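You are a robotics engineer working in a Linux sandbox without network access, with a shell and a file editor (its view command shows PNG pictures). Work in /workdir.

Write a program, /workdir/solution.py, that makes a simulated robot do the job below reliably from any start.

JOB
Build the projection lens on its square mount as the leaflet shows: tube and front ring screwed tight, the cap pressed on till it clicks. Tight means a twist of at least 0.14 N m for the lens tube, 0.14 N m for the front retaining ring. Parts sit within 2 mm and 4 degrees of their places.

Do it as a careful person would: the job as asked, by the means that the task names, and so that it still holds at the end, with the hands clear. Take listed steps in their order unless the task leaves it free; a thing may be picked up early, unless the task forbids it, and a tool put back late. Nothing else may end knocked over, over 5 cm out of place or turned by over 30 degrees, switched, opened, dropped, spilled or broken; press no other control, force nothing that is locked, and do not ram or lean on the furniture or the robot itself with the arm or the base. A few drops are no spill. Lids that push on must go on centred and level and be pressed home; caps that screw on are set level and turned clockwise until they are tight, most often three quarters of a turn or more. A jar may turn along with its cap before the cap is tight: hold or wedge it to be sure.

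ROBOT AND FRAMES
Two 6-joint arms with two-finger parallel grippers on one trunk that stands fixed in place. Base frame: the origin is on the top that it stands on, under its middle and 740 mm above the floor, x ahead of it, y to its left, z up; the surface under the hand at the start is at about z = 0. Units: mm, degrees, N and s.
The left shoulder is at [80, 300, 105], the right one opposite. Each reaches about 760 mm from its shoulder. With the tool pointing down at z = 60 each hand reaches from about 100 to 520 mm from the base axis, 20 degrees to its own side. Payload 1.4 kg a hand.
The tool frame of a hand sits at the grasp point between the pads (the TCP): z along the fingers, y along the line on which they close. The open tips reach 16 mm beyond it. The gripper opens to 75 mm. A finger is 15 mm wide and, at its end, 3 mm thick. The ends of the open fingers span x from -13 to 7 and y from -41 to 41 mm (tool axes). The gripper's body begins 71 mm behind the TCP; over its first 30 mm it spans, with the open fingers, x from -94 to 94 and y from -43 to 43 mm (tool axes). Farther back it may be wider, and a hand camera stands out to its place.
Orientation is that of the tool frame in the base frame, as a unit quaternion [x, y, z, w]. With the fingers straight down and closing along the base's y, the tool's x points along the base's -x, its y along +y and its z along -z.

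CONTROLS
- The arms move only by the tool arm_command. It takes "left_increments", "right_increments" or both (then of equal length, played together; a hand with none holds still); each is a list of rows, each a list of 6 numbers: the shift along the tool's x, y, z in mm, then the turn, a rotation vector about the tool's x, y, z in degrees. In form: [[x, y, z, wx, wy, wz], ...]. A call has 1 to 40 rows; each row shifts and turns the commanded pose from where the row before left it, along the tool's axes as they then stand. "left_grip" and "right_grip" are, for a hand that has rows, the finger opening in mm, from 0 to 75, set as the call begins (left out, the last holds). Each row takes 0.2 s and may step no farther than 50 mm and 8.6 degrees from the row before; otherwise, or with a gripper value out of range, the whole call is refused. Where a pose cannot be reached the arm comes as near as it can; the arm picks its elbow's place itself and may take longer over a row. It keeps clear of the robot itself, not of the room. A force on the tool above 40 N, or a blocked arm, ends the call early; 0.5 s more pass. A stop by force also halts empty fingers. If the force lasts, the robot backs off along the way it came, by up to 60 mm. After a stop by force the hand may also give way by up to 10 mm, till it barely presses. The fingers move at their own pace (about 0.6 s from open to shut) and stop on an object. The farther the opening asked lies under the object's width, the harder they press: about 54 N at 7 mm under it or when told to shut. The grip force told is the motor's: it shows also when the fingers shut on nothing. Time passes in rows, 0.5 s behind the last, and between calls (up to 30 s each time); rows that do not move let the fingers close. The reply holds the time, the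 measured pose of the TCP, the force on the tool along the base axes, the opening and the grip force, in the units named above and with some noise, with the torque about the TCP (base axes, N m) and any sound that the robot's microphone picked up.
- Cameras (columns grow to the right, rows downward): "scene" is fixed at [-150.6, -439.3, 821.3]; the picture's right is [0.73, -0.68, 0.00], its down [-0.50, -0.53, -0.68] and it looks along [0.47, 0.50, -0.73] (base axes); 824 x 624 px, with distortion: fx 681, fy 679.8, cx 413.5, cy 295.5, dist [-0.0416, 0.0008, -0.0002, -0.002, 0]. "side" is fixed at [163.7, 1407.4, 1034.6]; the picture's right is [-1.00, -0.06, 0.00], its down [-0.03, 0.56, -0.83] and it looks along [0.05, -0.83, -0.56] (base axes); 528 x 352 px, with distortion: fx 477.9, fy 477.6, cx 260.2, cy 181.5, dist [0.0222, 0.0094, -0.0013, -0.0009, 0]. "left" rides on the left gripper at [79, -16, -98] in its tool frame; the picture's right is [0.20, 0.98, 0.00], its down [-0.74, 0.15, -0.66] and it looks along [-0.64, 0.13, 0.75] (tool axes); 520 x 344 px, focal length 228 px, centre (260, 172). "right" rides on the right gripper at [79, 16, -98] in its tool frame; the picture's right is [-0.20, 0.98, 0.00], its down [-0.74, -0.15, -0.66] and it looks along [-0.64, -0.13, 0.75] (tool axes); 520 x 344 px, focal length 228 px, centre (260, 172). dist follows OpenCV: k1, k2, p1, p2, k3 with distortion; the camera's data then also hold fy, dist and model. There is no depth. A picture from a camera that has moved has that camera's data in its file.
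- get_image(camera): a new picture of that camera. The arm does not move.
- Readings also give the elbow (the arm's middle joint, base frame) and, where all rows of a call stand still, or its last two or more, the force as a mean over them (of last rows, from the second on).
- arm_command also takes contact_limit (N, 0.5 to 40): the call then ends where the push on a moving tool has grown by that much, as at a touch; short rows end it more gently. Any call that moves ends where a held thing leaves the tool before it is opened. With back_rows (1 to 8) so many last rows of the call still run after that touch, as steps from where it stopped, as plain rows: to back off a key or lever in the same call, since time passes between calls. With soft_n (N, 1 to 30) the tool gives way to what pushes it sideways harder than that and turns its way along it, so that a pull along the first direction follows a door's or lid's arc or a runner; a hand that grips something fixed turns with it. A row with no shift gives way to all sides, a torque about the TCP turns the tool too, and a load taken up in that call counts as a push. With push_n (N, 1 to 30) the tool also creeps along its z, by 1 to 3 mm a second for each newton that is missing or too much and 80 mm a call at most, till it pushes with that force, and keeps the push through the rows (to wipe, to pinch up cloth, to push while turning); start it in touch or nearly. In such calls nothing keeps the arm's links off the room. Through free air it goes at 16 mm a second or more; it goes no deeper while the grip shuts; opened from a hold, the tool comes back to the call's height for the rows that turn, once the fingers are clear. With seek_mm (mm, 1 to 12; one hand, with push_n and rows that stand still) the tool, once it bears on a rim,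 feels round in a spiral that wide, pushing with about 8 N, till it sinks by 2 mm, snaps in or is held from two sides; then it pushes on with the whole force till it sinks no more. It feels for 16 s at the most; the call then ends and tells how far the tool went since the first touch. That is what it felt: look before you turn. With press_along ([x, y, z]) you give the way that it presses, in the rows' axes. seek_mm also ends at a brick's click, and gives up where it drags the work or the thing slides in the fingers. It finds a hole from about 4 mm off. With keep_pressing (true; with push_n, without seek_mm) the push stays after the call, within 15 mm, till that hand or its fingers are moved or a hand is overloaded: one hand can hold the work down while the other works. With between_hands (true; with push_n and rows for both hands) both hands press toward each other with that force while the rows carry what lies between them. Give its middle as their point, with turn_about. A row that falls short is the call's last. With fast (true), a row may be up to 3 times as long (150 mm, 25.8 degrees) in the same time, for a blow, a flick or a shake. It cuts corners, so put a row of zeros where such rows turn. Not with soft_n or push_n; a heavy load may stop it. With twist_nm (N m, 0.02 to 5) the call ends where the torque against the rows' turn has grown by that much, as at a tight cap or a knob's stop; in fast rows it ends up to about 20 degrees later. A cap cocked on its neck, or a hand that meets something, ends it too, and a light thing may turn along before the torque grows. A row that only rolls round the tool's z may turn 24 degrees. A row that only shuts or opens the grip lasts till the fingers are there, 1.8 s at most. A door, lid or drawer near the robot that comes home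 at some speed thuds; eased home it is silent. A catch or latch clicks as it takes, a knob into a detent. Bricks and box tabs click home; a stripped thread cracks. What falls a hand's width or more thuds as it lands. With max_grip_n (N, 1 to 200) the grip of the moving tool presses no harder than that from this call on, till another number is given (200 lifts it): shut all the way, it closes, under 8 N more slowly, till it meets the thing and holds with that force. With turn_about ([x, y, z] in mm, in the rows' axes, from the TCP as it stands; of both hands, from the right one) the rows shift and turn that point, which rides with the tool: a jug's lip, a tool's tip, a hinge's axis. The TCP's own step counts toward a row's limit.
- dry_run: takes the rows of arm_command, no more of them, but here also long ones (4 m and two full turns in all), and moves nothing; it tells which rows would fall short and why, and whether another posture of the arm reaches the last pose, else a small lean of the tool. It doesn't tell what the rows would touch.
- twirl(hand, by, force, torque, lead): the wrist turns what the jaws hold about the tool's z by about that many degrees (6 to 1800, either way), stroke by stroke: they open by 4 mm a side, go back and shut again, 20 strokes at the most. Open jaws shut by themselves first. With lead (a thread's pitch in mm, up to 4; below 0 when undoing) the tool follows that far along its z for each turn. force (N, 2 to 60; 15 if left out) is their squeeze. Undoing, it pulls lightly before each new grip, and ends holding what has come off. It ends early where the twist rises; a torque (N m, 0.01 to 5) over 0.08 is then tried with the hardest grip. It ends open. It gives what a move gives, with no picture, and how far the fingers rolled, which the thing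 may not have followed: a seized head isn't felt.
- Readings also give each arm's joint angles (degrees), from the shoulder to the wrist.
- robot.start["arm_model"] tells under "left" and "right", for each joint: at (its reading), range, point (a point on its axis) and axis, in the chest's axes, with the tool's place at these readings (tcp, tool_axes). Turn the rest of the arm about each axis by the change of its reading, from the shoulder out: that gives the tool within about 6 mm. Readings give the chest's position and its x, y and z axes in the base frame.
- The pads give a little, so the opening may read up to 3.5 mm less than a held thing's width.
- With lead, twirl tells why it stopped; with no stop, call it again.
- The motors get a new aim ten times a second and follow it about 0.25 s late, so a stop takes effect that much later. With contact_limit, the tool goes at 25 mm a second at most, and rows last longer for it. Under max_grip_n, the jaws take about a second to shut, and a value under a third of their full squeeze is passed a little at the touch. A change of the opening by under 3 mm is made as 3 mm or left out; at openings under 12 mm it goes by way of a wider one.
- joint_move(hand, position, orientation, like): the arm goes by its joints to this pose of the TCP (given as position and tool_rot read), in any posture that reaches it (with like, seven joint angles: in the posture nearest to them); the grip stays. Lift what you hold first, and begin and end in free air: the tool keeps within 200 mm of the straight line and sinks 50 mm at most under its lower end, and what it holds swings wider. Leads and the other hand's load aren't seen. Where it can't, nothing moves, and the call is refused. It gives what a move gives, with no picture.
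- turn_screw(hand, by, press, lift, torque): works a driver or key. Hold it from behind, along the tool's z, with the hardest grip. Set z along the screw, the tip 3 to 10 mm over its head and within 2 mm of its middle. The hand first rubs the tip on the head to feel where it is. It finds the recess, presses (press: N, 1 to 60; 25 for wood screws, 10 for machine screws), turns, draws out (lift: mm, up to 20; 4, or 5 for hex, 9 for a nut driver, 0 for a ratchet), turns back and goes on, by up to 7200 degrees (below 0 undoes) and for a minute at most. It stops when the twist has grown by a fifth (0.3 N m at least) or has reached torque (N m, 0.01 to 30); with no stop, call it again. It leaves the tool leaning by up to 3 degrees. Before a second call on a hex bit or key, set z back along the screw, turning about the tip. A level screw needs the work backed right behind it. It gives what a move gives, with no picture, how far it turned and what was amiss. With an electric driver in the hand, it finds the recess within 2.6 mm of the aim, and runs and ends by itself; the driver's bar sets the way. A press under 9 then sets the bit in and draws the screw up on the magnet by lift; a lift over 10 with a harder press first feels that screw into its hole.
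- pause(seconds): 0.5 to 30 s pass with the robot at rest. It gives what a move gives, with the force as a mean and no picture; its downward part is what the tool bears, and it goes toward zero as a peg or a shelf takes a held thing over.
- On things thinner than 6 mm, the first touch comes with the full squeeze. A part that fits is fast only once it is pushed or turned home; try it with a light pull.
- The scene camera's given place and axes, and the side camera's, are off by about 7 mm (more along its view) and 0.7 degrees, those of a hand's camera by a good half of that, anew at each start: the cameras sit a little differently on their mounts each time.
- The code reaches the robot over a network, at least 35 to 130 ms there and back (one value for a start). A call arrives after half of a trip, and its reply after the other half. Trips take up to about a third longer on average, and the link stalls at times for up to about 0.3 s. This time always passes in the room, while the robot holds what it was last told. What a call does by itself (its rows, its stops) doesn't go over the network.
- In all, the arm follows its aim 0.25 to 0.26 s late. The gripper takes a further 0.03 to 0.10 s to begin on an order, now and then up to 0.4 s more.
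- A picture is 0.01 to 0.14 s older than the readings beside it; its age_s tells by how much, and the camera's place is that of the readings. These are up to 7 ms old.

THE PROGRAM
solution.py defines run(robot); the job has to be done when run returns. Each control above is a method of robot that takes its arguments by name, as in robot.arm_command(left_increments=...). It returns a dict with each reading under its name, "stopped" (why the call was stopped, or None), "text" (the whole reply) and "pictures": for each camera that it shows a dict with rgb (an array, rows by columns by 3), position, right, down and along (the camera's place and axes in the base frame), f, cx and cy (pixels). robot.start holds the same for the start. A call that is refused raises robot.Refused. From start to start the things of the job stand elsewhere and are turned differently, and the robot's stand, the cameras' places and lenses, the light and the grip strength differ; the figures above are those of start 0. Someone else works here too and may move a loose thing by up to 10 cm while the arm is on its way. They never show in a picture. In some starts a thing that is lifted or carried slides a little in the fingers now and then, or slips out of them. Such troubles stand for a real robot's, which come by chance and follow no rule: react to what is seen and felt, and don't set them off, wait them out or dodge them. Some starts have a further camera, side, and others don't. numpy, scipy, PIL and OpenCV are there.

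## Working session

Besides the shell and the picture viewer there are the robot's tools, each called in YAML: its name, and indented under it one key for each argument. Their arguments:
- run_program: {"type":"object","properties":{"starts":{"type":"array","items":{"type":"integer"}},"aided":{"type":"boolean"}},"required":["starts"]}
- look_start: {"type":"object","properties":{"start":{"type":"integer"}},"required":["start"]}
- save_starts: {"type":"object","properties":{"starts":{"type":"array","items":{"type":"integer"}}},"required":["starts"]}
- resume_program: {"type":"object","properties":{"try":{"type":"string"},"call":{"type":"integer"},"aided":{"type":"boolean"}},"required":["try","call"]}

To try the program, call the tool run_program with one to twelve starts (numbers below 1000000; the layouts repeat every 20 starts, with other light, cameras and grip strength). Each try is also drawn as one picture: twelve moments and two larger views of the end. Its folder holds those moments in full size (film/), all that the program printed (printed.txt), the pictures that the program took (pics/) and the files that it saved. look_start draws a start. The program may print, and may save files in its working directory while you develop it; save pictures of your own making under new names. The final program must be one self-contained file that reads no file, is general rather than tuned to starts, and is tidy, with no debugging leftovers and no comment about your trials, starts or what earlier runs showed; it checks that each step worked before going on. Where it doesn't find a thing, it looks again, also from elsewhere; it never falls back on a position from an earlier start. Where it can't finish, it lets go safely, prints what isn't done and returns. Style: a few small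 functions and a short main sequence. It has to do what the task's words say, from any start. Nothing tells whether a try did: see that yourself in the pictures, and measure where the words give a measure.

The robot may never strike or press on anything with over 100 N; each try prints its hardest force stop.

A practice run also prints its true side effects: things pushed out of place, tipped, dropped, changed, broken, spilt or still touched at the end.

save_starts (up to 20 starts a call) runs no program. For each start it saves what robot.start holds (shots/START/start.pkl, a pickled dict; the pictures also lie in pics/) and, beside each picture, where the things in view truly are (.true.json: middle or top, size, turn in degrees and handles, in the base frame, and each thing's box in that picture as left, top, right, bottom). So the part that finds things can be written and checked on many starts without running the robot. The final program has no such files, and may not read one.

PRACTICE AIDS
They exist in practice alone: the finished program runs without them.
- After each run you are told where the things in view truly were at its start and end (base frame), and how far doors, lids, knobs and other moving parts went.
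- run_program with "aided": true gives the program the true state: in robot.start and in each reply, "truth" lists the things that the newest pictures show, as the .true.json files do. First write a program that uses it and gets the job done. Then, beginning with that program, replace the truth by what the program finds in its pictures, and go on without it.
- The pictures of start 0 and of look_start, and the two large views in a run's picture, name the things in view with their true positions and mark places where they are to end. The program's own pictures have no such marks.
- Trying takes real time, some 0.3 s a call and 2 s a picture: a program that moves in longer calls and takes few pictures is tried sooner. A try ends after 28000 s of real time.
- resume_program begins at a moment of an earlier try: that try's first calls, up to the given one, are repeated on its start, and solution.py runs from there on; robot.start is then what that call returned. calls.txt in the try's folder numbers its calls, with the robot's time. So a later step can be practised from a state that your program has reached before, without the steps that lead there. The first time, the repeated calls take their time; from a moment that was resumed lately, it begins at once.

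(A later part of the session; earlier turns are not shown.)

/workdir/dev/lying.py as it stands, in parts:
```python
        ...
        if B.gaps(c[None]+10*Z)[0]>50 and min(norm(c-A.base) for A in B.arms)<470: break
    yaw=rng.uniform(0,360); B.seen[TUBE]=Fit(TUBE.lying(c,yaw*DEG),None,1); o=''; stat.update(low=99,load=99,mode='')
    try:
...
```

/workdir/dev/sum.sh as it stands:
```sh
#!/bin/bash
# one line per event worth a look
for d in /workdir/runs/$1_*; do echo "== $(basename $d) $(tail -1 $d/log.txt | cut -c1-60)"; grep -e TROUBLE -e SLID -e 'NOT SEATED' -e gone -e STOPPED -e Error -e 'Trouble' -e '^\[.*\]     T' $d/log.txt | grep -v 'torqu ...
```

```bash
cd /workdir && sed -i "s/B.seen\[TUBE\]=Fit(TUBE.lying(c,yaw\*DEG),None,1); o='';/B.seen[TUBE]=Fit((TUBE.teetering if it%4==3 else TUBE.lying)(c,yaw*DEG),None,1); o='T '*(it%4==3);/" dev/lying.py; export OMP_NUM_THREADS=1; (timeout 560 python3 dev/plan20.py > /tmp/p.txt & timeout 560 python3 dev/lying.py 3 80 > /tmp/l1.txt; wait); grep -c NONE /tmp/p.txt; awk '!/ok/ || $(NF-2)<0 || $NF<8' /tmp/l1.txt; wc -l /tmp/l1.txt /tmp/p.txt; grep ' T ' /tmp/l1.txt | head -8; sed -n '3p;5p;17p;20p' /tmp/p.txt
```

```text
0
  80 /tmp/l1.txt
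  20 /tmp/p.txt
 100 total
4 [ 346. -516.] 306 T r10 r47 r0 ok tip 0 hand 4 load 11
10 [ 333. -312.] 32 T r10 r41 l0 ok tip 6 hand 6 load 11
8 [ 211. -225.] 28 T r10 r41 l0 ok tip 6 hand 6 load 11
12 [ 473. -138.] 239 T r47 l0 ok tip 6 hand 36 load 14
18 [ 359. -328.] 263 T r41 r0 ok tip 3 hand 25 load 14
1 [ 272. -175.] 87 T l47 l0 ok tip 6 hand 22 load 14
12 [ 364. -152.] 287 T r41 l0 ok tip 3 hand 25 load 14
2 [ 280. -503.] 230 T r41 r0 ok tip 3 hand 25 load 14
2 blu:r-15/0 | spa:r30/0 | gol:l0/0>(180,20)-5/0 r0/0 | ape:r30/0 | red:r45/0 | len:r9/47>(255,-505)-92/47 r0/-0 | rib:r-12/0 | fro:r0/0 | ora:r30/0 0.7s
4 blu:l15/0>(180,45)-9/0 r0/0 | spa:r-105/0 | gol:r0/0 | ape:r90/0 | red:r0/0 | len:r-56/17>(354,-485)-103/17 r78/47>(330,-480)-105/47 r0/0 | rib:r74/0 | fro:r0/0 | ora:r0/0 1.1s
16 blu:r0/0 | spa:r0/0 | gol:l0/0>(130,45)10/0 r0/0 | ape:r-90/0 | red:r-60/0 | len:r92/41>(280,-405)6/-53 r0/-0 | rib:l-6/0>(180,70)-3/0 r3/0 | fro:r0/0 | ora:r60/0 1.6s
19 blu:r0/0 | spa:r0/0 | gol:r15/10 | ape:r-30/-10 | red:r0/0 | len:r0/0 | rib:r-12/0 | fro:r15/0 | ora:r75/0 0.1s
```

run_program:
  starts: [63,31,34,64,65,66,67,68,69,70,71,72]
  aided: true

```text
start 63: the program ran to its end; ended at 1188 s after 712 calls; force stops 0; side effects: none; picture: runs/035_start63/film.png
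truly, at the start (base frame, mm): blue lens cell middle [166.0, -73.0, 8.0], turned -117.0 degrees; spacer ring middle [322.0, -402.0, 8.0], turned 7.0 degrees; gold lens cell middle [398.0, -67.0, 9.0], turned -15.0 degrees; aperture stop middle [290.0, -310.0, 7.0], turned 173.0 degrees; red lens cell middle [401.0, 214.0, 7.0], turned 29.0 degrees; ribbed grip ring middle [261.0, 65.0, 13.0], turned -60.0 degrees; lens tube middle [314.0, -520.0, 23.0], turned 91.0 degrees; front retaining ring middle [143.0, -340.0, 10.0], turned -91.0 degrees; orange dust cap middle [328.0, -42.0, 6.0], turned -78.0 degrees; lens leaflet middle [572.0, -190.0, 133.0], turned -89.0 degrees; square lens mount middle [280.0, -160.0, 16.0], turned -90.0 degrees; sealed lens paper pack middle [610.0, 230.0, 23.0], turned -85.0 degrees; dust blower middle [615.0, -510.0, 66.0], turned -90.0 degrees; rework bin middle [610.0, 620.0, 38.0], turned -90.0 degrees
truly, at the end (base frame, mm): blue lens cell middle [280.0, -160.0, 27.0], turned -153.0 degrees; spacer ring middle [280.0, -160.0, 38.0], turned 65.0 degrees; gold lens cell middle [280.0, -160.0, 50.0], turned -95.0 degrees; aperture stop middle [280.0, -160.0, 61.0], turned -150.0 degrees; red lens cell middle [280.0, -160.0, 71.0], turned -77.0 degrees; ribbed grip ring middle [280.0, -160.0, 42.0], turned -92.0 degrees; lens tube middle [280.0, -160.0, 47.0], turned -62.0 degrees; front retaining ring middle [280.0, -160.0, 82.0], turned -55.0 degrees; orange dust cap middle [280.0, -160.0, 91.0], turned -107.0 degrees; square lens mount middle [280.0, -160.0, 16.0], turned -91.0 degrees; lens leaflet middle [572.0, -190.0, 133.0], turned -89.0 degrees; dust blower middle [615.0, -510.0, 66.0], turned -90.0 degrees; sealed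 lens paper pack middle [610.0, 230.0, 23.0], turned -85.0 degrees
The lens is built: tube and front ring are tight, and the cap has clicked.

start 31: the program ran to its end; ended at 1237 s after 650 calls; force stops 0; side effects: none; picture: runs/035_start31/film.png
truly, at the start (base frame, mm): blue lens cell middle [251.0, 78.0, 8.0], turned -58.0 degrees; spacer ring middle [348.0, -69.0, 8.0], turned 176.0 degrees; gold lens cell middle [332.0, 299.0, 9.0], turned 177.0 degrees; aperture stop middle [411.0, 112.0, 7.0], turned -136.0 degrees; red lens cell middle [234.0, -78.0, 7.0], turned -11.0 degrees; ribbed grip ring middle [403.0, 360.0, 13.0], turned -140.0 degrees; lens tube middle [348.0, -260.0, 32.0], turned -81.0 degrees; front retaining ring middle [239.0, -160.0, 10.0], turned -39.0 degrees; orange dust cap middle [352.0, 219.0, 6.0], turned -58.0 degrees; dust blower middle [665.0, -310.0, 66.0], turned -90.0 degrees; square lens mount middle [330.0, 40.0, 16.0], turned -90.0 degrees; sealed lens paper pack middle [660.0, 430.0, 23.0], turned -85.0 degrees; lens leaflet middle [626.0, 69.0, 133.0], turned -86.0 degrees
truly, at the end (base frame, mm): blue lens cell middle [330.0, 40.0, 27.0], turned -70.0 degrees; spacer ring middle [330.0, 40.0, 38.0], turned -178.0 degrees; gold lens cell middle [330.0, 40.0, 50.0], turned 121.0 degrees; red lens cell middle [331.0, 40.0, 71.0], turned 5.0 degrees; ribbed grip ring middle [330.0, 40.0, 42.0], turned 172.0 degrees; lens tube middle [330.0, 40.0, 47.0], turned 5.0 degrees; front retaining ring middle [330.0, 40.0, 82.0], turned 59.0 degrees; orange dust cap middle [330.0, 40.0, 92.0], turned 15.0 degrees; square lens mount middle [330.0, 40.0, 16.0], turned -91.0 degrees; dust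 blower middle [665.0, -310.0, 66.0], turned -90.0 degrees; sealed lens paper pack middle [660.0, 430.0, 23.0], turned -85.0 degrees
The lens is built: tube and front ring are tight, and the cap has clicked.

start 34: the program ran to its end; ended at 1393 s after 693 calls; force stops 1, the hardest at 68 N; side effects: none; picture: runs/035_start34/film.png
truly, at the start (base frame, mm): blue lens cell middle [293.0, 391.0, 8.0], turned 57.0 degrees; spacer ring middle [438.0, -88.0, 8.0], turned -124.0 degrees; gold lens cell middle [346.0, 135.0, 9.0], turned 55.0 degrees; aperture stop middle [160.0, 96.0, 7.0], turned 15.0 degrees; red lens cell middle [451.0, 76.0, 7.0], turned -3.0 degrees; ribbed grip ring middle [218.0, 280.0, 13.0], turned -146.0 degrees; lens tube middle [364.0, -346.0, 23.0], turned 74.0 degrees; front retaining ring middle [324.0, -134.0, 10.0], turned -80.0 degrees; orange dust cap middle [406.0, 241.0, 6.0], turned -82.0 degrees; dust blower middle [665.0, -310.0, 66.0], turned -90.0 degrees; square lens mount middle [330.0, 40.0, 16.0], turned -90.0 degrees; sealed lens paper pack middle [660.0, 430.0, 23.0], turned -85.0 degrees; lens leaflet middle [604.0, 57.0, 133.0], turned -87.0 degrees
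truly, at the end (base frame, mm): blue lens cell middle [330.0, 40.0, 27.0], turned -8.0 degrees; spacer ring middle [329.0, 40.0, 38.0], turned -84.0 degrees; gold lens cell middle [329.0, 40.0, 50.0], turned 84.0 degrees; aperture stop middle [329.0, 40.0, 61.0], turned 32.0 degrees; red lens cell middle [329.0, 40.0, 71.0], turned 55.0 degrees; ribbed grip ring middle [330.0, 40.0, 42.0], turned -109.0 degrees; lens tube middle [330.0, 40.0, 47.0], turned -83.0 degrees; front retaining ring middle [330.0, 40.0, 82.0], turned 76.0 degrees; orange dust cap middle [330.0, 40.0, 91.0], turned -25.0 degrees; square lens mount middle [330.0, 40.0, 16.0], turned -90.0 degrees; dust blower middle [665.0, -310.0, 66.0], turned -90.0 degrees; sealed lens paper pack middle [660.0, 430.0, 23.0], turned -85.0 degrees
The lens is built: tube and front ring are tight, and the cap has clicked.

start 64: the program ran to its end; ended at 1078 s after 576 calls; force stops 0; side effects: none; picture: runs/035_start64/film.png
truly, at the start (base frame, mm): blue lens cell middle [327.0, 154.0, 8.0], turned -29.0 degrees; spacer ring middle [399.0, -302.0, 8.0], turned -97.0 degrees; gold lens cell middle [222.0, -341.0, 9.0], turned 151.0 degrees; aperture stop middle [380.0, -191.0, 7.0], turned 135.0 degrees; red lens cell middle [122.0, -114.0, 7.0], turned 45.0 degrees; ribbed grip ring middle [369.0, 67.0, 13.0], turned -74.0 degrees; lens tube middle [380.0, -543.0, 23.0], turned -93.0 degrees; front retaining ring middle [180.0, -426.0, 10.0], turned -117.0 degrees; orange dust cap middle [220.0, -40.0, 6.0], turned -70.0 degrees; lens leaflet middle [561.0, -288.0, 133.0], turned -99.0 degrees; square lens mount middle [280.0, -210.0, 16.0], turned -90.0 degrees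; sealed lens paper pack middle [610.0, 180.0, 23.0], turned -85.0 degrees; dust blower middle [615.0, -560.0, 66.0], turned -90.0 degrees; rework bin middle [610.0, 570.0, 38.0], turned -90.0 degrees
truly, at the end (base frame, mm): blue lens cell middle [280.0, -210.0, 27.0], turned -134.0 degrees; spacer ring middle [280.0, -210.0, 38.0], turned 31.0 degrees; gold lens cell middle [280.0, -210.0, 50.0], turned -173.0 degrees; aperture stop middle [280.0, -209.0, 61.0], turned 45.0 degrees; red lens cell middle [280.0, -210.0, 71.0], turned -3.0 degrees; ribbed grip ring middle [280.0, -210.0, 42.0], turned -133.0 degrees; lens tube middle [280.0, -210.0, 47.0], turned -62.0 degrees; front retaining ring middle [280.0, -210.0, 82.0], turned -52.0 degrees; orange dust cap middle [280.0, -210.0, 91.0], turned -105.0 degrees; square lens mount middle [280.0, -210.0, 16.0], turned -91.0 degrees; lens leaflet middle [561.0, -288.0, 133.0], turned -99.0 degrees; sealed lens paper pack middle [610.0, 180.0, 23.0], turned -85.0 degrees; dust blower middle [615.0, -560.0, 66.0], turned -90.0 degrees
The lens is built: tube and front ring are tight, and the cap has clicked.

start 65: the program ran to its end; ended at 1214 s after 641 calls; force stops 0; side effects: none; picture: runs/035_start65/film.png
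truly, at the start (base frame, mm): blue lens cell middle [366.0, 69.0, 8.0], turned 19.0 degrees; spacer ring middle [272.0, -229.0, 8.0], turned -87.0 degrees; gold lens cell middle [403.0, -185.0, 9.0], turned -107.0 degrees; aperture stop middle [197.0, -152.0, 7.0], turned -132.0 degrees; red lens cell middle [267.0, 182.0, 7.0], turned 135.0 degrees; ribbed grip ring middle [418.0, 197.0, 13.0], turned 25.0 degrees; lens tube middle [461.0, -450.0, 23.0], turned -9.0 degrees; front retaining ring middle [255.0, -337.0, 10.0], turned -112.0 degrees; orange dust cap middle [434.0, 12.0, 6.0], turned 0.0 degrees; square lens mount middle [330.0, -110.0, 16.0], turned -90.0 degrees; sealed lens paper pack middle [660.0, 280.0, 23.0], turned -85.0 degrees; lens leaflet middle [603.0, -51.0, 133.0], turned -96.0 degrees; dust blower middle [665.0, -460.0, 66.0], turned -90.0 degrees
truly, at the end (base frame, mm): blue lens cell middle [330.0, -111.0, 27.0], turned 1.0 degrees; spacer ring middle [330.0, -110.0, 38.0], turned -67.0 degrees; aperture stop middle [330.0, -110.0, 61.0], turned -143.0 degrees; red lens cell middle [330.0, -111.0, 71.0], turned 67.0 degrees; ribbed grip ring middle [330.0, -110.0, 42.0], turned 9.0 degrees; lens tube middle [330.0, -110.0, 47.0], turned -20.0 degrees; front retaining ring middle [330.0, -110.0, 82.0], turned -68.0 degrees; orange dust cap middle [330.0, -110.0, 91.0], turned -18.0 degrees; square lens mount middle [330.0, -110.0, 16.0], turned -91.0 degrees; sealed lens paper pack middle [660.0, 280.0, 23.0], turned -85.0 degrees; dust blower middle [665.0, -460.0, 66.0], turned -90.0 degrees
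The lens is built: tube and front ring are tight, and the cap has clicked.

start 66: the program ran to its end; ended at 3513 s after 1794 calls; force stops 0; side effects: none; picture: runs/035_start66/film.png
truly, at the start (base frame, mm): blue lens cell middle [269.0, 24.0, 8.0], turned 136.0 degrees; spacer ring middle [446.0, -382.0, 8.0], turned -172.0 degrees; gold lens cell middle [256.0, -44.0, 9.0], turned 84.0 degrees; aperture stop middle [413.0, -112.0, 7.0], turned 80.0 degrees; red lens cell middle [334.0, -57.0, 7.0], turned -31.0 degrees; ribbed grip ring middle [438.0, 127.0, 13.0], turned -94.0 degrees; lens tube middle [316.0, -459.0, 23.0], turned -95.0 degrees; front retaining ring middle [442.0, -241.0, 10.0], turned -79.0 degrees; orange dust cap middle [465.0, 2.0, 6.0], turned -74.0 degrees; square lens mount middle [330.0, -160.0, 16.0], turned -90.0 degrees; lens leaflet middle [624.0, -113.0, 133.0], turned -88.0 degrees; sealed lens paper pack middle [660.0, 230.0, 23.0], turned -85.0 degrees; dust blower middle [665.0, -510.0, 66.0], turned -90.0 degrees; rework bin middle [660.0, 620.0, 38.0], turned -90.0 degrees
truly, at the end (base frame, mm): blue lens cell middle [330.0, -160.0, 27.0], turned 105.0 degrees; spacer ring middle [330.0, -160.0, 38.0], turned -29.0 degrees; gold lens cell middle [329.0, -161.0, 51.0], turned 59.0 degrees; aperture stop middle [332.0, -159.0, 64.0], turned -12.0 degrees; red lens cell middle [334.0, -57.0, 7.0], turned -31.0 degrees; ribbed grip ring middle [438.0, 127.0, 13.0], turned -94.0 degrees; lens tube middle [316.0, -459.0, 23.0], turned -95.0 degrees; front retaining ring middle [442.0, -241.0, 10.0], turned -79.0 degrees; orange dust cap middle [465.0, 2.0, 6.0], turned -74.0 degrees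; square lens mount middle [330.0, -160.0, 16.0], turned -90.0 degrees; lens leaflet middle [624.0, -113.0, 133.0], turned -88.0 degrees
Gave up, since the aperture stop could not be put on. Not done: put on the aperture stop, put on the red lens cell, put on the lens tube, screw tight the lens tube, put on the ribbed grip ring, put on the front retaining ring, screw tight the front retaining ring, put on the orange dust cap, press home the orange dust cap.

start 67: the program ran to its end; ended at 1136 s after 579 calls; force stops 0; side effects: none; picture: runs/035_start67/film.png
truly, at the start (base frame, mm): blue lens cell middle [288.0, -26.0, 8.0], turned -117.0 degrees; spacer ring middle [418.0, -307.0, 8.0], turned 108.0 degrees; gold lens cell middle [308.0, -202.0, 9.0], turned 12.0 degrees; aperture stop middle [202.0, -382.0, 7.0], turned -97.0 degrees; red lens cell middle [289.0, 214.0, 7.0], turned -133.0 degrees; ribbed grip ring middle [414.0, 131.0, 13.0], turned 100.0 degrees; lens tube middle [466.0, -436.0, 23.0], turned -129.0 degrees; front retaining ring middle [431.0, -232.0, 10.0], turned -100.0 degrees; orange dust cap middle [408.0, -28.0, 6.0], turned 21.0 degrees; square lens mount middle [330.0, -110.0, 16.0], turned -90.0 degrees; sealed lens paper pack middle [660.0, 280.0, 23.0], turned -85.0 degrees; lens leaflet middle [610.0, -86.0, 133.0], turned -96.0 degrees; dust blower middle [665.0, -460.0, 66.0], turned -90.0 degrees
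truly, at the end (base frame, mm): blue lens cell middle [330.0, -110.0, 27.0], turned -150.0 degrees; spacer ring middle [330.0, -110.0, 38.0], turned -113.0 degrees; gold lens cell middle [330.0, -110.0, 50.0], turned 8.0 degrees; aperture stop middle [330.0, -110.0, 61.0], turned -17.0 degrees; ribbed grip ring middle [330.0, -110.0, 42.0], turned 80.0 degrees; lens tube middle [330.0, -110.0, 47.0], turned -81.0 degrees; front retaining ring middle [330.0, -110.0, 82.0], turned -178.0 degrees; orange dust cap middle [330.0, -110.0, 91.0], turned -41.0 degrees; square lens mount middle [330.0, -110.0, 16.0], turned -91.0 degrees; dust blower middle [665.0, -460.0, 66.0], turned -90.0 degrees; sealed lens paper pack middle [660.0, 280.0, 23.0], turned -85.0 degrees; lens leaflet middle [610.0, -86.0, 133.0], turned -96.0 degrees
The lens is built: tube and front ring are tight, and the cap has clicked.

start 68: the program ran to its end; ended at 1433 s after 730 calls; force stops 0; side effects: none; picture: runs/035_start68/film.png
truly, at the start (base frame, mm): blue lens cell middle [266.0, -51.0, 8.0], turned 168.0 degrees; spacer ring middle [394.0, -34.0, 8.0], turned -64.0 degrees; gold lens cell middle [149.0, 10.0, 9.0], turned 34.0 degrees; aperture stop middle [209.0, 10.0, 7.0], turned -94.0 degrees; red lens cell middle [451.0, -122.0, 7.0], turned 16.0 degrees; ribbed grip ring middle [378.0, 354.0, 13.0], turned -59.0 degrees; lens tube middle [221.0, -169.0, 23.0], turned 149.0 degrees; front retaining ring middle [306.0, -138.0, 10.0], turned -92.0 degrees; orange dust cap middle [279.0, 192.0, 6.0], turned 139.0 degrees; dust blower middle [665.0, -310.0, 66.0], turned -90.0 degrees; square lens mount middle [330.0, 40.0, 16.0], turned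 -90.0 degrees; sealed lens paper pack middle [660.0, 430.0, 23.0], turned -85.0 degrees; lens leaflet middle [623.0, 48.0, 133.0], turned -96.0 degrees
truly, at the end (base frame, mm): blue lens cell middle [330.0, 40.0, 27.0], turned -170.0 degrees; spacer ring middle [330.0, 41.0, 38.0], turned -2.0 degrees; gold lens cell middle [329.0, 40.0, 50.0], turned 67.0 degrees; aperture stop middle [330.0, 40.0, 61.0], turned -74.0 degrees; red lens cell middle [330.0, 40.0, 71.0], turned 103.0 degrees; ribbed grip ring middle [330.0, 40.0, 42.0], turned -120.0 degrees; lens tube middle [330.0, 40.0, 47.0], turned 23.0 degrees; front retaining ring middle [330.0, 40.0, 82.0], turned -90.0 degrees; orange dust cap middle [330.0, 40.0, 91.0], turned 122.0 degrees; square lens mount middle [330.0, 40.0, 16.0], turned -91.0 degrees; dust blower middle [665.0, -310.0, 66.0], turned -90.0 degrees; sealed lens paper pack middle [660.0, 430.0, 23.0], turned -85.0 degrees
The lens is built: tube and front ring are tight, and the cap has clicked.

start 69: the program ran to its end; ended at 1196 s after 627 calls; force stops 0; side effects: none; picture: runs/035_start69/film.png
truly, at the start (base frame, mm): blue lens cell middle [255.0, 182.0, 8.0], turned 90.0 degrees; spacer ring middle [392.0, -170.0, 8.0], turned -33.0 degrees; gold lens cell middle [365.0, -41.0, 9.0], turned 35.0 degrees; aperture stop middle [456.0, -31.0, 7.0], turned -40.0 degrees; red lens cell middle [184.0, 135.0, 7.0], turned -23.0 degrees; ribbed grip ring middle [368.0, 380.0, 13.0], turned 2.0 degrees; lens tube middle [352.0, -251.0, 23.0], turned 47.0 degrees; front retaining ring middle [253.0, -65.0, 10.0], turned -76.0 degrees; orange dust cap middle [447.0, 216.0, 6.0], turned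 -58.0 degrees; dust blower middle [665.0, -310.0, 66.0], turned -90.0 degrees; square lens mount middle [330.0, 40.0, 16.0], turned -90.0 degrees; sealed lens paper pack middle [660.0, 430.0, 23.0], turned -85.0 degrees; lens leaflet middle [615.0, -25.0, 133.0], turned -91.0 degrees
truly, at the end (base frame, mm): blue lens cell middle [330.0, 40.0, 27.0], turned 76.0 degrees; spacer ring middle [330.0, 40.0, 38.0], turned -21.0 degrees; gold lens cell middle [330.0, 41.0, 50.0], turned 51.0 degrees; aperture stop middle [330.0, 40.0, 61.0], turned 54.0 degrees; red lens cell middle [330.0, 40.0, 71.0], turned -17.0 degrees; ribbed grip ring middle [329.0, 40.0, 42.0], turned -61.0 degrees; lens tube middle [330.0, 40.0, 47.0], turned -60.0 degrees; front retaining ring middle [330.0, 40.0, 82.0], turned -58.0 degrees; orange dust cap middle [330.0, 40.0, 91.0], turned 16.0 degrees; square lens mount middle [330.0, 40.0, 16.0], turned -91.0 degrees; sealed lens paper pack middle [660.0, 430.0, 23.0], turned -85.0 degrees; dust blower middle [665.0, -310.0, 66.0], turned -90.0 degrees
The lens is built: tube and front ring are tight, and the cap has clicked.

start 70: the program ran to its end; ended at 1189 s after 585 calls; force stops 0; side effects: none; picture: runs/035_start70/film.png
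truly, at the start (base frame, mm): blue lens cell middle [273.0, 131.0, 8.0], turned -140.0 degrees; spacer ring middle [306.0, -184.0, 8.0], turned -89.0 degrees; gold lens cell middle [460.0, 313.0, 9.0], turned -176.0 degrees; aperture stop middle [401.0, 103.0, 7.0], turned -87.0 degrees; red lens cell middle [255.0, 61.0, 7.0], turned -110.0 degrees; ribbed grip ring middle [247.0, 343.0, 13.0], turned -102.0 degrees; lens tube middle [371.0, -305.0, 23.0], turned 77.0 degrees; front retaining ring middle [230.0, -89.0, 10.0], turned -60.0 degrees; orange dust cap middle [385.0, 238.0, 6.0], turned -150.0 degrees; dust blower middle [665.0, -310.0, 66.0], turned -90.0 degrees; square lens mount middle [330.0, 40.0, 16.0], turned -90.0 degrees; lens leaflet middle [604.0, 80.0, 133.0], turned -90.0 degrees; sealed lens paper pack middle [660.0, 430.0, 23.0], turned -85.0 degrees
truly, at the end (base frame, mm): blue lens cell middle [330.0, 40.0, 27.0], turned -157.0 degrees; spacer ring middle [330.0, 40.0, 38.0], turned -10.0 degrees; gold lens cell middle [330.0, 40.0, 50.0], turned 42.0 degrees; aperture stop middle [330.0, 40.0, 61.0], turned -124.0 degrees; red lens cell middle [330.0, 41.0, 71.0], turned 10.0 degrees; ribbed grip ring middle [330.0, 40.0, 42.0], turned -165.0 degrees; lens tube middle [330.0, 40.0, 47.0], turned -92.0 degrees; front retaining ring middle [330.0, 40.0, 82.0], turned -39.0 degrees; orange dust cap middle [330.0, 40.0, 91.0], turned -152.0 degrees; square lens mount middle [330.0, 40.0, 16.0], turned -91.0 degrees; sealed lens paper pack middle [660.0, 430.0, 23.0], turned -85.0 degrees; dust blower middle [665.0, -310.0, 66.0], turned -90.0 degrees; lens leaflet middle [604.0, 80.0, 133.0], turned -90.0 degrees
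The lens is built: tube and front ring are tight, and the cap has clicked.

start 71: the program ran to its end; ended at 1180 s after 597 calls; force stops 0; side effects: none; picture: runs/035_start71/film.png
truly, at the start (base frame, mm): blue lens cell middle [251.0, 78.0, 8.0], turned -58.0 degrees; spacer ring middle [348.0, -69.0, 8.0], turned 176.0 degrees; gold lens cell middle [332.0, 299.0, 9.0], turned 177.0 degrees; aperture stop middle [411.0, 112.0, 7.0], turned -136.0 degrees; red lens cell middle [234.0, -78.0, 7.0], turned -11.0 degrees; ribbed grip ring middle [403.0, 360.0, 13.0], turned -140.0 degrees; lens tube middle [348.0, -260.0, 32.0], turned -81.0 degrees; front retaining ring middle [239.0, -160.0, 10.0], turned -39.0 degrees; orange dust cap middle [352.0, 219.0, 6.0], turned -58.0 degrees; dust blower middle [665.0, -310.0, 66.0], turned -90.0 degrees; square lens mount middle [330.0, 40.0, 16.0], turned -90.0 degrees; sealed lens paper pack middle [660.0, 430.0, 23.0], turned -85.0 degrees; lens leaflet middle [626.0, 69.0, 133.0], turned -86.0 degrees
truly, at the end (base frame, mm): blue lens cell middle [330.0, 40.0, 27.0], turned -84.0 degrees; spacer ring middle [330.0, 40.0, 38.0], turned -176.0 degrees; gold lens cell middle [330.0, 40.0, 50.0], turned 134.0 degrees; aperture stop middle [330.0, 40.0, 61.0], turned -79.0 degrees; red lens cell middle [330.0, 40.0, 71.0], turned 8.0 degrees; ribbed grip ring middle [330.0, 40.0, 42.0], turned 172.0 degrees; lens tube middle [330.0, 40.0, 47.0], turned 3.0 degrees; front retaining ring middle [330.0, 40.0, 82.0], turned 24.0 degrees; orange dust cap middle [330.0, 40.0, 91.0], turned 4.0 degrees; square lens mount middle [330.0, 40.0, 16.0], turned -91.0 degrees; dust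 blower middle [665.0, -310.0, 66.0], turned -90.0 degrees; sealed lens paper pack middle [660.0, 430.0, 23.0], turned -85.0 degrees
The lens is built: tube and front ring are tight, and the cap has clicked.

start 72: the program ran to its end; ended at 1058 s after 539 calls; force stops 0; side effects: none; picture: runs/035_start72/film.png
truly, at the start (base frame, mm): blue lens cell middle [237.0, 160.0, 8.0], turned 81.0 degrees; spacer ring middle [347.0, -118.0, 8.0], turned -80.0 degrees; gold lens cell middle [162.0, -23.0, 9.0], turned 131.0 degrees; aperture stop middle [447.0, 120.0, 7.0], turned 81.0 degrees; red lens cell middle [383.0, 19.0, 7.0], turned 153.0 degrees; ribbed grip ring middle [382.0, 375.0, 13.0], turned -117.0 degrees; lens tube middle [444.0, -159.0, 32.0], turned -101.0 degrees; front retaining ring middle [265.0, -42.0, 10.0], turned -87.0 degrees; orange dust cap middle [374.0, 234.0, 6.0], turned -133.0 degrees; square lens mount middle [330.0, 140.0, 16.0], turned -90.0 degrees; lens leaflet middle [608.0, 121.0, 133.0], turned -85.0 degrees; dust blower middle [665.0, -210.0, 66.0], turned -90.0 degrees; sealed lens paper pack middle [660.0, 530.0, 23.0], turned -85.0 degrees
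truly, at the end (base frame, mm): blue lens cell middle [330.0, 140.0, 27.0], turned 69.0 degrees; spacer ring middle [330.0, 140.0, 38.0], turned 47.0 degrees; gold lens cell middle [330.0, 140.0, 50.0], turned 170.0 degrees; aperture stop middle [330.0, 140.0, 61.0], turned 168.0 degrees; red lens cell middle [330.0, 140.0, 71.0], turned 169.0 degrees; ribbed grip ring middle [330.0, 139.0, 42.0], turned -153.0 degrees; lens tube middle [330.0, 140.0, 47.0], turned -14.0 degrees; front retaining ring middle [330.0, 140.0, 82.0], turned -61.0 degrees; orange dust cap middle [330.0, 140.0, 91.0], turned -180.0 degrees; square lens mount middle [330.0, 140.0, 16.0], turned -91.0 degrees; lens leaflet middle [608.0, 121.0, 133.0], turned -85.0 degrees; dust blower middle [665.0, -210.0, 66.0], turned -90.0 degrees
The lens is built: tube and front ring are tight, and the cap has clicked.
```

```bash
cd /workdir && bash dev/sum.sh 035 150 | awk '/^==/{p=!index($2,"start66")} p' | grep -v '     T\['; n=$(grep -m1 'passed its limit' runs/035_start34/log.txt | awk -F'[][ ]' '{print $2}'); grep -v -e TEXT runs/035_start34/log.txt | awk -F'[][ ]' -v n=$n '$2>=n-12 && $2<=n+2' | cut -c1-250; echo; grep -v -e desc -e travel runs/035_start66/log.txt | awk -F'[][ ]' '$2>=140' | cut -c1-190 | head -50
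```

```text
== 035_start31 [650 p106 1237s] END
[168 p55 298s] STOPPED stopped in row 4 (left hand): the held thing left the tool; the commanded pose is now the measured one
[168 p55 298s] TROUBLE stopped in row 4 (left hand): the held thing left the tool; the commanded pose is now the measured one
[176 p57 307s]   NOT SEATED gold lens cell 0.47 [-5.59  4.   47.  ] 15.37
[587 p98 1120s] TROUBLE the orange dust cap sits badly in the fingers
== 035_start34 [693 p121 1393s] END
[118 p44 218s]   gone T[ 108. -128.    0.] 0 -124.0
[154 p59 302s]   gone T[ 108. -128.    0.] 0 -124.0
[359 p95 681s] STOPPED stopped in row 2 (right hand): the force on the tool passed its limit at 68 N (the readings are from after the stop) (hand on t
[359 p95 681s] TROUBLE stopped in row 2 (right hand): the force on the tool passed its limit at 68 N (the readings are from after the stop) (hand on t
== 035_start63 [712 p96 1188s] END
== 035_start64 [576 p76 1078s] END
== 035_start65 [641 p84 1214s] END
== 035_start67 [579 p81 1136s] END
== 035_start68 [730 p143 1433s] END
[130 p51 231s]   gone T[ 145. -107.    0.] 0 -67.0
[168 p66 314s]   gone T[ 145. -107.    0.] 0 -67.0
[346 p109 639s]   NOT SEATED aperture stop 0.84 [ 0.54 -3.16 57.57] 10.56
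== 035_start69 [627 p97 1196s] END
[236 p64 447s]   SLID 0.45
== 035_start70 [585 p95 1189s] END
[93 p43 191s]   gone T[ 10.  108.    0.5] 0 -145.0
== 035_start71 [597 p94 1180s] END
== 035_start72 [539 p89 1058s] END
[347 p95 656s]   look 0.76 [ 2.2  -1.58  3.64] [-0.02  0.01  0.14] T[  34.  -386.    -8.5] 94 74.0
[350 p95 663s]   desc 25.01 [ 0.33  1.14 30.16] [ 0.23 -0.56 -0.08] [ 0.2 -0.9  2.6]
[351 p95 664s]   desc 9.93 [ 0.49 -0.26 14.13] [ 0.15 -0.08 -0.24] [0.6 1.  1.3]
[352 p95 665s]   desc 2.86 [0.26 0.42 6.76] [ 0.15 -0.09 -0.24] [-1.1  0.1  2. ]
[353 p95 666s]   desc -2.14 [-0.15  1.    0.62] [0.04 0.38 0.02] [-2.7 -1.1  1.9]
[354 p95 667s]   desc -2.75 [ 0.01  0.69 -1.21] [0.11 0.17 0.19] [ 2.8 -0.8  0.8]
[355 p95 668s]   grip 41.4 [-0.61 -0.28 -1.7 ]
[356 p95 669s]   travel right 79 [150.21 -63.29  49.23]
[359 p95 681s] STOPPED stopped in row 2 (right hand): the force on the tool passed its limit at 68 N (the readings are from after the stop) (hand on the robot's body); the commanded pose is now the measured one
[359 p95 681s] TROUBLE stopped in row 2 (right hand): the force on the tool passed its limit at 68 N (the readings are from after the stop) (hand on the robot's body); the commanded pose is now the measured one
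[360 p96 681s]     T[-184.  -111.    27.5] 7 -115.0

[141 p43 244s]   grip 33.2 [ 0.24 -0.36 -2.34]
[146 p44 257s]   held 33.2 0.61 [-0.14  0.01 23.16] [-0.71 -0.36  1.  ] [-0.05  1.42  0.  ] T[ 2.   0.  63.5] 1 59.0
[148 p45 262s]   held 33.2 0.62 [-0.86 -0.35 24.16] [-0.24 -0.14  0.39] [-0.01  0.34  0.  ] T[ 1.   0.  54.5] 2 59.0
[148 p45 262s]   plate 0.81 [0.18 0.21 0.08] seen [ 1.2  -0.62 55.05] yaw 0.0
[156 p45 269s]   height -0.34 [-0.34  0.05  0.17]
[157 p46 269s]   down T[-1.  -1.  42.5] 0 59.0
[161 p47 272s]   after gold lens cell 0.95 [-0.81 -0.74  0.64] 0.99 2.54 True T[-1.  -1.  42.5] 0 59.0
[162 p47 272s] plan aperture stop right [ 430.58 -124.11   -2.46] False roll 90.0 lean 0.0 None
[165 p48 282s]   look 0.98 [-4.15 -4.25  4.57] [-0.03 -0.01 -0.01] T[83.  48.   0.5] 0 80.0
[172 p48 294s]   grip 33.2 [ 0.79  0.38 -2.7 ]
[177 p49 309s]   held 33.2 0.62 [-0.01 -0.02 18.8 ] [ 0.11 -0.28  0.62] [-0.02  0.39  0.  ] T[ 0.   0.  75.5] 0 -12.0
[179 p50 314s]   held 33.2 0.5 [ 0.1  -0.3  19.42] [ 2.    0.37 -1.97] [ 0.02 -2.34 -0.  ] T[ 1.   0.  69.5] 1 -12.0
[179 p50 314s]   plate 0.83 [-0.04 -0.03 -0.  ] seen [-0.97 -0.68 71.99] yaw 0.0
[188 p50 322s]   height 5.4 [ 0.35 -0.01  6.12]
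[189 p51 322s]   down T[ 3.   1.  58.5] 5 -12.0
[193 p52 326s]   after aperture stop 0.54 [-1.07 -0.95  0.14] 0.83 10.45 False T[ 2.   1.  57.5] 12 -12.0
[193 p52 326s]   NOT SEATED aperture stop 0.87 [ 2.28  0.59 60.22] 10.28
[193 p52 326s]   after gold lens cell 0.5 [-0.85 -0.82  0.37] 0.51 4.52 True T[-1.  -1.  42.5] 0 59.0
[415 p160 760s] plan aperture stop left [484.77 111.59  -0.15] False roll 15.84 lean 30.0 [251.05  -0.47  19.89]
[419 p161 776s]   gone T[ 2.   1.  57.5] 12 -12.0
[419 p161 776s] TROUBLE the aperture stop was not found within reach
[420 p162 776s]     T[ 2.   1.  57.5] 12 -12.0
[427 p163 786s]   after aperture stop 0.54 [-0.51 -1.03  0.28] 0.82 10.52 False T[ 2.   1.  57.5] 12 -12.0
[427 p163 786s]   NOT SEATED aperture stop 0.86 [ 2.92  0.85 59.06] 10.18
[427 p163 786s]   after gold lens cell 0.44 [-0.78 -0.77  0.07] 0.54 6.49 True T[-1.  -1.  42.5] 0 59.0
[647 p271 1230s] TROUBLE the aperture stop was not found within reach
[648 p272 1230s]     T[ 2.   1.  57.5] 12 -12.0
[654 p273 1237s]   after aperture stop 0.61 [-0.26 -0.8   0.31] 0.68 8.4 False T[ 2.   1.  57.5] 12 -12.0
[654 p273 1237s]   NOT SEATED aperture stop 0.9 [ 3.39  0.75 58.91] 11.58
[654 p273 1237s]   after gold lens cell 0.49 [-0.58 -0.61 -0.18] 0.55 6.06 True T[-1.  -1.  42.5] 0 59.0
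[874 p381 1680s] TROUBLE the aperture stop was not found within reach
[875 p382 1680s]     T[ 2.   1.  57.5] 12 -12.0
[881 p383 1687s]   after aperture stop 0.53 [-0.54 -0.91  0.34] 0.88 6.19 False T[ 2.   1.  57.5] 12 -12.0
[881 p383 1687s]   NOT SEATED aperture stop 0.89 [ 2.24  0.75 60.26] 10.73
[881 p383 1687s]   after gold lens cell 0.44 [-0.63 -0.78  0.21] 0.54 5.38 True T[-1.  -1.  42.5] 0 59.0
[1101 p491 2134s] TROUBLE the aperture stop was not found within reach
[1102 p492 2134s]     T[ 2.   1.  57.5] 12 -12.0
[1108 p493 2142s]   after aperture stop 0.55 [-0.77 -0.85  0.09] 0.87 9.8 False T[ 2.   1.  57.5] 12 -12.0
[1108 p493 2142s]   NOT SEATED aperture stop 0.89 [ 2.65  0.79 60.05] 12.62
[1108 p493 2142s]   after gold lens cell 0.44 [-0.66 -0.64 -0.07] 0.5 7.64 True T[-1.  -1.  42.5] 0 59.0
[1328 p601 2570s] TROUBLE the aperture stop was not found within reach
[1329 p602 2570s]     T[ 2.   1.  57.5] 12 -12.0
[1335 p603 2577s]   after aperture stop 0.51 [-0.74 -0.61  0.12] 0.85 7.07 False T[ 2.   1.  57.5] 12 -12.0
[1335 p603 2577s]   NOT SEATED aperture stop 0.89 [ 2.65  0.88 59.97] 12.54
[1335 p603 2577s]   after gold lens cell 0.46 [-0.64 -0.48 -0.16] 0.54 5.63 True T[-1.  -1.  42.5] 0 59.0
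[1555 p711 3030s] TROUBLE the aperture stop was not found within reach
[1556 p712 3030s]     T[ 2.   1.  57.5] 12 -12.0
[1562 p713 3038s]   after aperture stop 0.62 [4.55 1.06 0.74] 0.93 11.09 True T[ 2.   1.  57.5] 12 -12.0
[1562 p713 3038s]   NOT SEATED aperture stop 0.91 [ 3.36  0.86 58.75] 11.59
[1562 p713 3038s]   after gold lens cell 0.46 [-0.61 -0.68 -0.13] 0.53 6.94 True T[-1.  -1.  42.5] 0 59.0
```

```bash
cd /workdir && ls && wc -l src/*.py && cat src/b_const.py && cat src/g_bench.py
```

```text
dev
final.py
pics
runs
shots
solution.py
src
start0
   65 src/a_base.py
   22 src/b_const.py
  156 src/c_view.py
  248 src/d_arm.py
  168 src/e_parts.py
   74 src/f_find.py
  190 src/g_bench.py
  226 src/h_moves.py
  260 src/i_build.py
 1409 total
BRIGHT = np.ones(3, np.float32) / 3
PLATE = np.array([45.35, 52.43, 8.0])  # half length, half width and height of the fixture's plate
AROUND = np.array([0 * X] + [turn(Z * way * DEG) @ X for way in range(0, 360, 60)])
GRID_STEP = 2.5
GRID = np.stack(np.meshgrid(np.arange(30, 620, GRID_STEP), np.arange(-680, 680, GRID_STEP), [0.0]), -1)[:, :, 0]
EDGE_NOISE = 0.5  # px
TIGHT = 0.33  # N m over the twist of a free thread; 0.14 is asked, and the rest allows for the reading's errors
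JOINTS = [0, 1, 3, 4, 5, 6]
FINGER_TIP = np.array([6.7, 2.0, 16.0])
SHAKE = np.array([0.9, 1.2, -1.2, 1.8, 1.2, 1.5]) * DEG
BITE = np.array([0, 0, 12.0])  # the point between the fingers that is set on a part's axis
LOOKOUTS = [  # swing, roll and reach of the hand; together they show all of the table that it reaches
    (25, 100, 270), (15, 90, 300), (25, 80, 235), (20, 50, 270), (0, 50, 235), (30, 30, 200), (70, -50, 200),
    (-25, -20, 200), (-15, -20, 300), (-15, -40, 300), (-15, -60, 300), (-15, -80, 300), (-15, -100, 270)]
ROLLS = (0, 0, 75, -75)  # of the hand, for one close look after another
TRUNK = [[0, 0, 0, 0, 65, 120], [0, 0, 0, 0, 35, 900]]  # the robot's own foot and pole, as obstacles
HAND = np.array([  # balls round one half of the hand: x, y, z, radius, share of the opening in y
    [-3, 2, 10, 6, 0.5], [-12, 6, -15, 12, 0.5], [-25, 12, -38, 18, 0.5], [-25, 15, -58, 18, 0.5],
    [-55, 15, -58, 18, 0.5], [-80, 15, -62, 16, 0.5], [-82, 35, -72, 14, 0], [-18, 35, -72, 14, 0],
    [-44, 0, -110, 30, 0], [-44, 0, -168, 72, 0], [84, 16, -105, 20, 0]])


# ---------------------------------------------------------------- the bench

class Bench:
    """What is known of the table: the fixture, the lens built so far and the loose parts."""

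    def __init__(self, robot):
        self.robot = robot
        self.arms = [Arm(robot, side) for side in ("left", "right")]
        self.mount = None
        self.loose = list(PARTS)
        self.seen = {}  # the fit of each loose part that has been found
        self.turned = {TUBE: 0, FRONT: 0}  # degrees that each has been screwed on
        self.misses = 0  # close looks in a row that did not show their part
        self.top = np.array([0, 0, 23.0])  # the middle of the lens's top, in the fixture's frame

    @property
    def builder(self):
        return self.nearest_arms(self.mount[0])[0]

    @property
    def built(self):
        return [part for part in PARTS if part not in self.loose]

    def nearest_arms(self, point):
        return sorted(self.arms, key=lambda arm: norm(point - arm.base))

    def notice(self, view):
        """Notes where a picture shows the loose parts."""
        for part in self.loose:
            least = max(0.68, self.seen[part].match - 0.15 if part in self.seen else 0)
            fits = [fit for fit in search_part(view, part)
                    if fit.match > least and norm(flat(part.middle(fit.pose)) - self.mount[0]) > 45]
            if fits:
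                self.seen[part] = best(fits)

    def obstacles(self, but):
        """Upright blocks with round corners: x, y, half length, half width, radius, top."""
        x, y = self.mount[0][:2]
        blocks = [*TRUNK, [x, y, *PLATE[:2], 0, PLATE[2]], [x, y, 34, 34, 0, 14]]
        if but not in self.seen or not is_on_lens(self.seen[but].pose):
            blocks.append([x, y, 0, 0, 26, self.top[2]])
        for part, fit in self.seen.items():
            place, axes = fit.pose
            for level in (0.2, 0.8) if part is not but else ():
                top = (place[2] * is_on_lens(fit.pose) + part.height * abs(axes[2, 2])
                       + 2 * part.radius * norm(axes[:2, 2]))
                blocks.append([*(place + axes[:, 2] * level * part.height)[:2], 0, 0, part.radius, top])
        return np.array(blocks)

    def gaps(self, points, but=None):
        """How far each point is from the nearest thing on the table."""
        blocks = self.obstacles(but)
        across = norm(np.maximum(np.abs(points[:, None, :2] - blocks[:, :2]) - blocks[:, 2:4], 0), axis=2)
        return np.hypot(np.maximum(across - blocks[:, 4], 0),
                        np.maximum(points[:, None, 2] - blocks[:, 5], 0)).min(1)

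    def clearance(self, pose, width, but=None):
        """How far the hand keeps from the table and from everything but the part it is after."""
        points, radii = hand_balls(pose, width)
        above = np.where(radii > 12, points[:, 2], points[:, 2] + 14)
        return (np.minimum(self.gaps(points, but), above) - radii).min()

    def intrusion(self, pose, width):
        """How far the hand reaches into the space behind the fixture, where the leaflet stands."""
        points, radii = hand_balls(pose, width)
        return max(0, (points[:, 0] + radii - 0.3 * points[:, 2]).max() - self.mount[0][0] - 130)


def hand_balls(pose, width):
    half = HAND[:, :3] + width * HAND[:, 4:] * Y
    return pose[0] + np.vstack([half, half * [1, -1, 1]]) @ pose[1].T, np.tile(HAND[:, 3], 2)


def is_on_lens(pose):
    return pose[0][2] > 14 and not is_lying(pose)


def is_lying(pose):
    return lean(pose[1]) > 30 * DEG


# ---------------------------------------------------------------- getting about

def raised(arm, pose, level):
    """The pose at another height, tipped outward and, failing that, straightened as little as the wrist needs."""
    swing = arm.swing(pose[0])
    hinge, straighten = turn(Z * swing) @ -Y, turn_between(pose[1], pointing_down(swing))
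    for share, tip in product((0, 0.15, 0.3, 0.6, 1), np.arange(0, 60, 3) * DEG):
        tipped = flat(pose[0]) + level * Z, turn(hinge * tip) @ turn(straighten * share) @ pose[1]
        if arm.joints_for(tipped, 5) is not None:
            return tipped
    raise Trouble("a place is out of reach")


def headroom(bench, arm, pose):
    """How far the hand and what it holds keep from everything, with room for that to slide down."""
    room = bench.clearance(pose, arm.width)
    if arm.load:
        part, held = arm.load
        place, axes = compose(pose, held)
        rims = place + np.vstack([arc(part.radius, level, 1, 12)[0] for level in (0, part.height)]) @ axes.T
        room = min(room, bench.gaps(rims - max(0, part.play - 15) * Z).min(), rims[:, 2].min() - 12)
    return room


def travel(bench, arm, goal, grip=None):
    """Up, across and down to a pose, no higher than is safe."""
    arm.start_afresh()
    here = arm.pose
    for level in range(55 if arm.load else 100, 175, 12):
        ends = [raised(arm, pose, max(level, pose[0][2])) for pose in (here, goal)]
        across = arm.path(ends[1], step=15, start=arm.joints_for(ends[0]))
        if min(headroom(bench, arm, arm.pose_at(joints)) for joints in across) > 20:
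            break
    LOG('  travel', arm.side, level, goal[0])
    arm.go(*ends, goal, grip=grip)


def stand_by(arm, swing=-15, roll=0, reach=200):
    """Lifts the hand high over the table; swing and roll count toward the other arm."""
    inward = -np.sign(arm.base[1]) * DEG
    goal = arm.base + turn(Z * inward * swing) @ X * reach, pointing_down(inward * (swing + roll))
    goal, here = raised(arm, goal, 160), arm.pose
    if norm(goal[0] - here[0]) > 20 or norm(turn_between(here[1], goal[1])) > 0.2:
        arm.start_afresh()
        arm.go(raised(arm, here, max(here[0][2], 140)), goal)


def call_on(bench, arm):
    """Makes room for an arm."""
    for other in bench.arms:
        if other is not arm:
            stand_by(other)


# ---------------------------------------------------------------- looking

def tour(bench, arms):
    """Pictures of the whole table, from one place after another."""
    for arm in arms:
        call_on(bench, arm)
        for swing, roll, reach in LOOKOUTS:
            stand_by(arm, swing, roll, reach)
            yield arm.look()


def overview(bench):
    """The fixed camera's picture, with the hands out of the way."""
    for arm in bench.arms:
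        stand_by(arm)
    yield View(bench.robot.get_image(camera="scene")["pictures"]["scene"])


def locate_fixture(bench):
    for view in chain(overview(bench), tour(bench, bench.arms)):
        bench.mount = search_fixture(view)
        if bench.mount:
            return
    raise Trouble("the fixture was not found")


def calibrate(bench, arm):
    """Looks at the fixture from several sides to learn the arm's errors."""
    views = tour(bench, [arm])
    while next(views, None) and len(arm.camera_shifts) < 3:
        pass
    swing, distance = arm.swing(bench.mount[0]), norm(bench.mount[0] - arm.base)
    place, slack = arm.base + turn(Z * swing) @ X * min(distance + 10, 400), 36
    for roll in np.array([0, 40, -40, 15]) * DEG / (1 if distance < 450 else 2):
        arm.go(raised(arm, (place, pointing_down(swing + roll)), 115))
        fit = find_fixture(arm.look(), bench.mount, slack)
        LOG('cal', arm.side, fit.match, fit.pose[0] - bench.mount[0])
        if fit.match > 0.6:
            arm.learn_joints(fit, bench.mount)
            slack = 10
    if slack > 10:
        raise Trouble(f"the {arm.side} hand does not see the fixture")


def look_for(bench, parts):
    """Looks round till those of these parts that are missing have shown clearly."""
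    missing = [part for part in parts if part not in bench.seen]
    views = chain(tour(bench, bench.nearest_arms(bench.mount[0])), overview(bench))
    while any(part not in bench.seen or bench.seen[part].match < 0.78 for part in missing):
        view = next(views, None)
        if view is None:
            return
        bench.notice(view)
```

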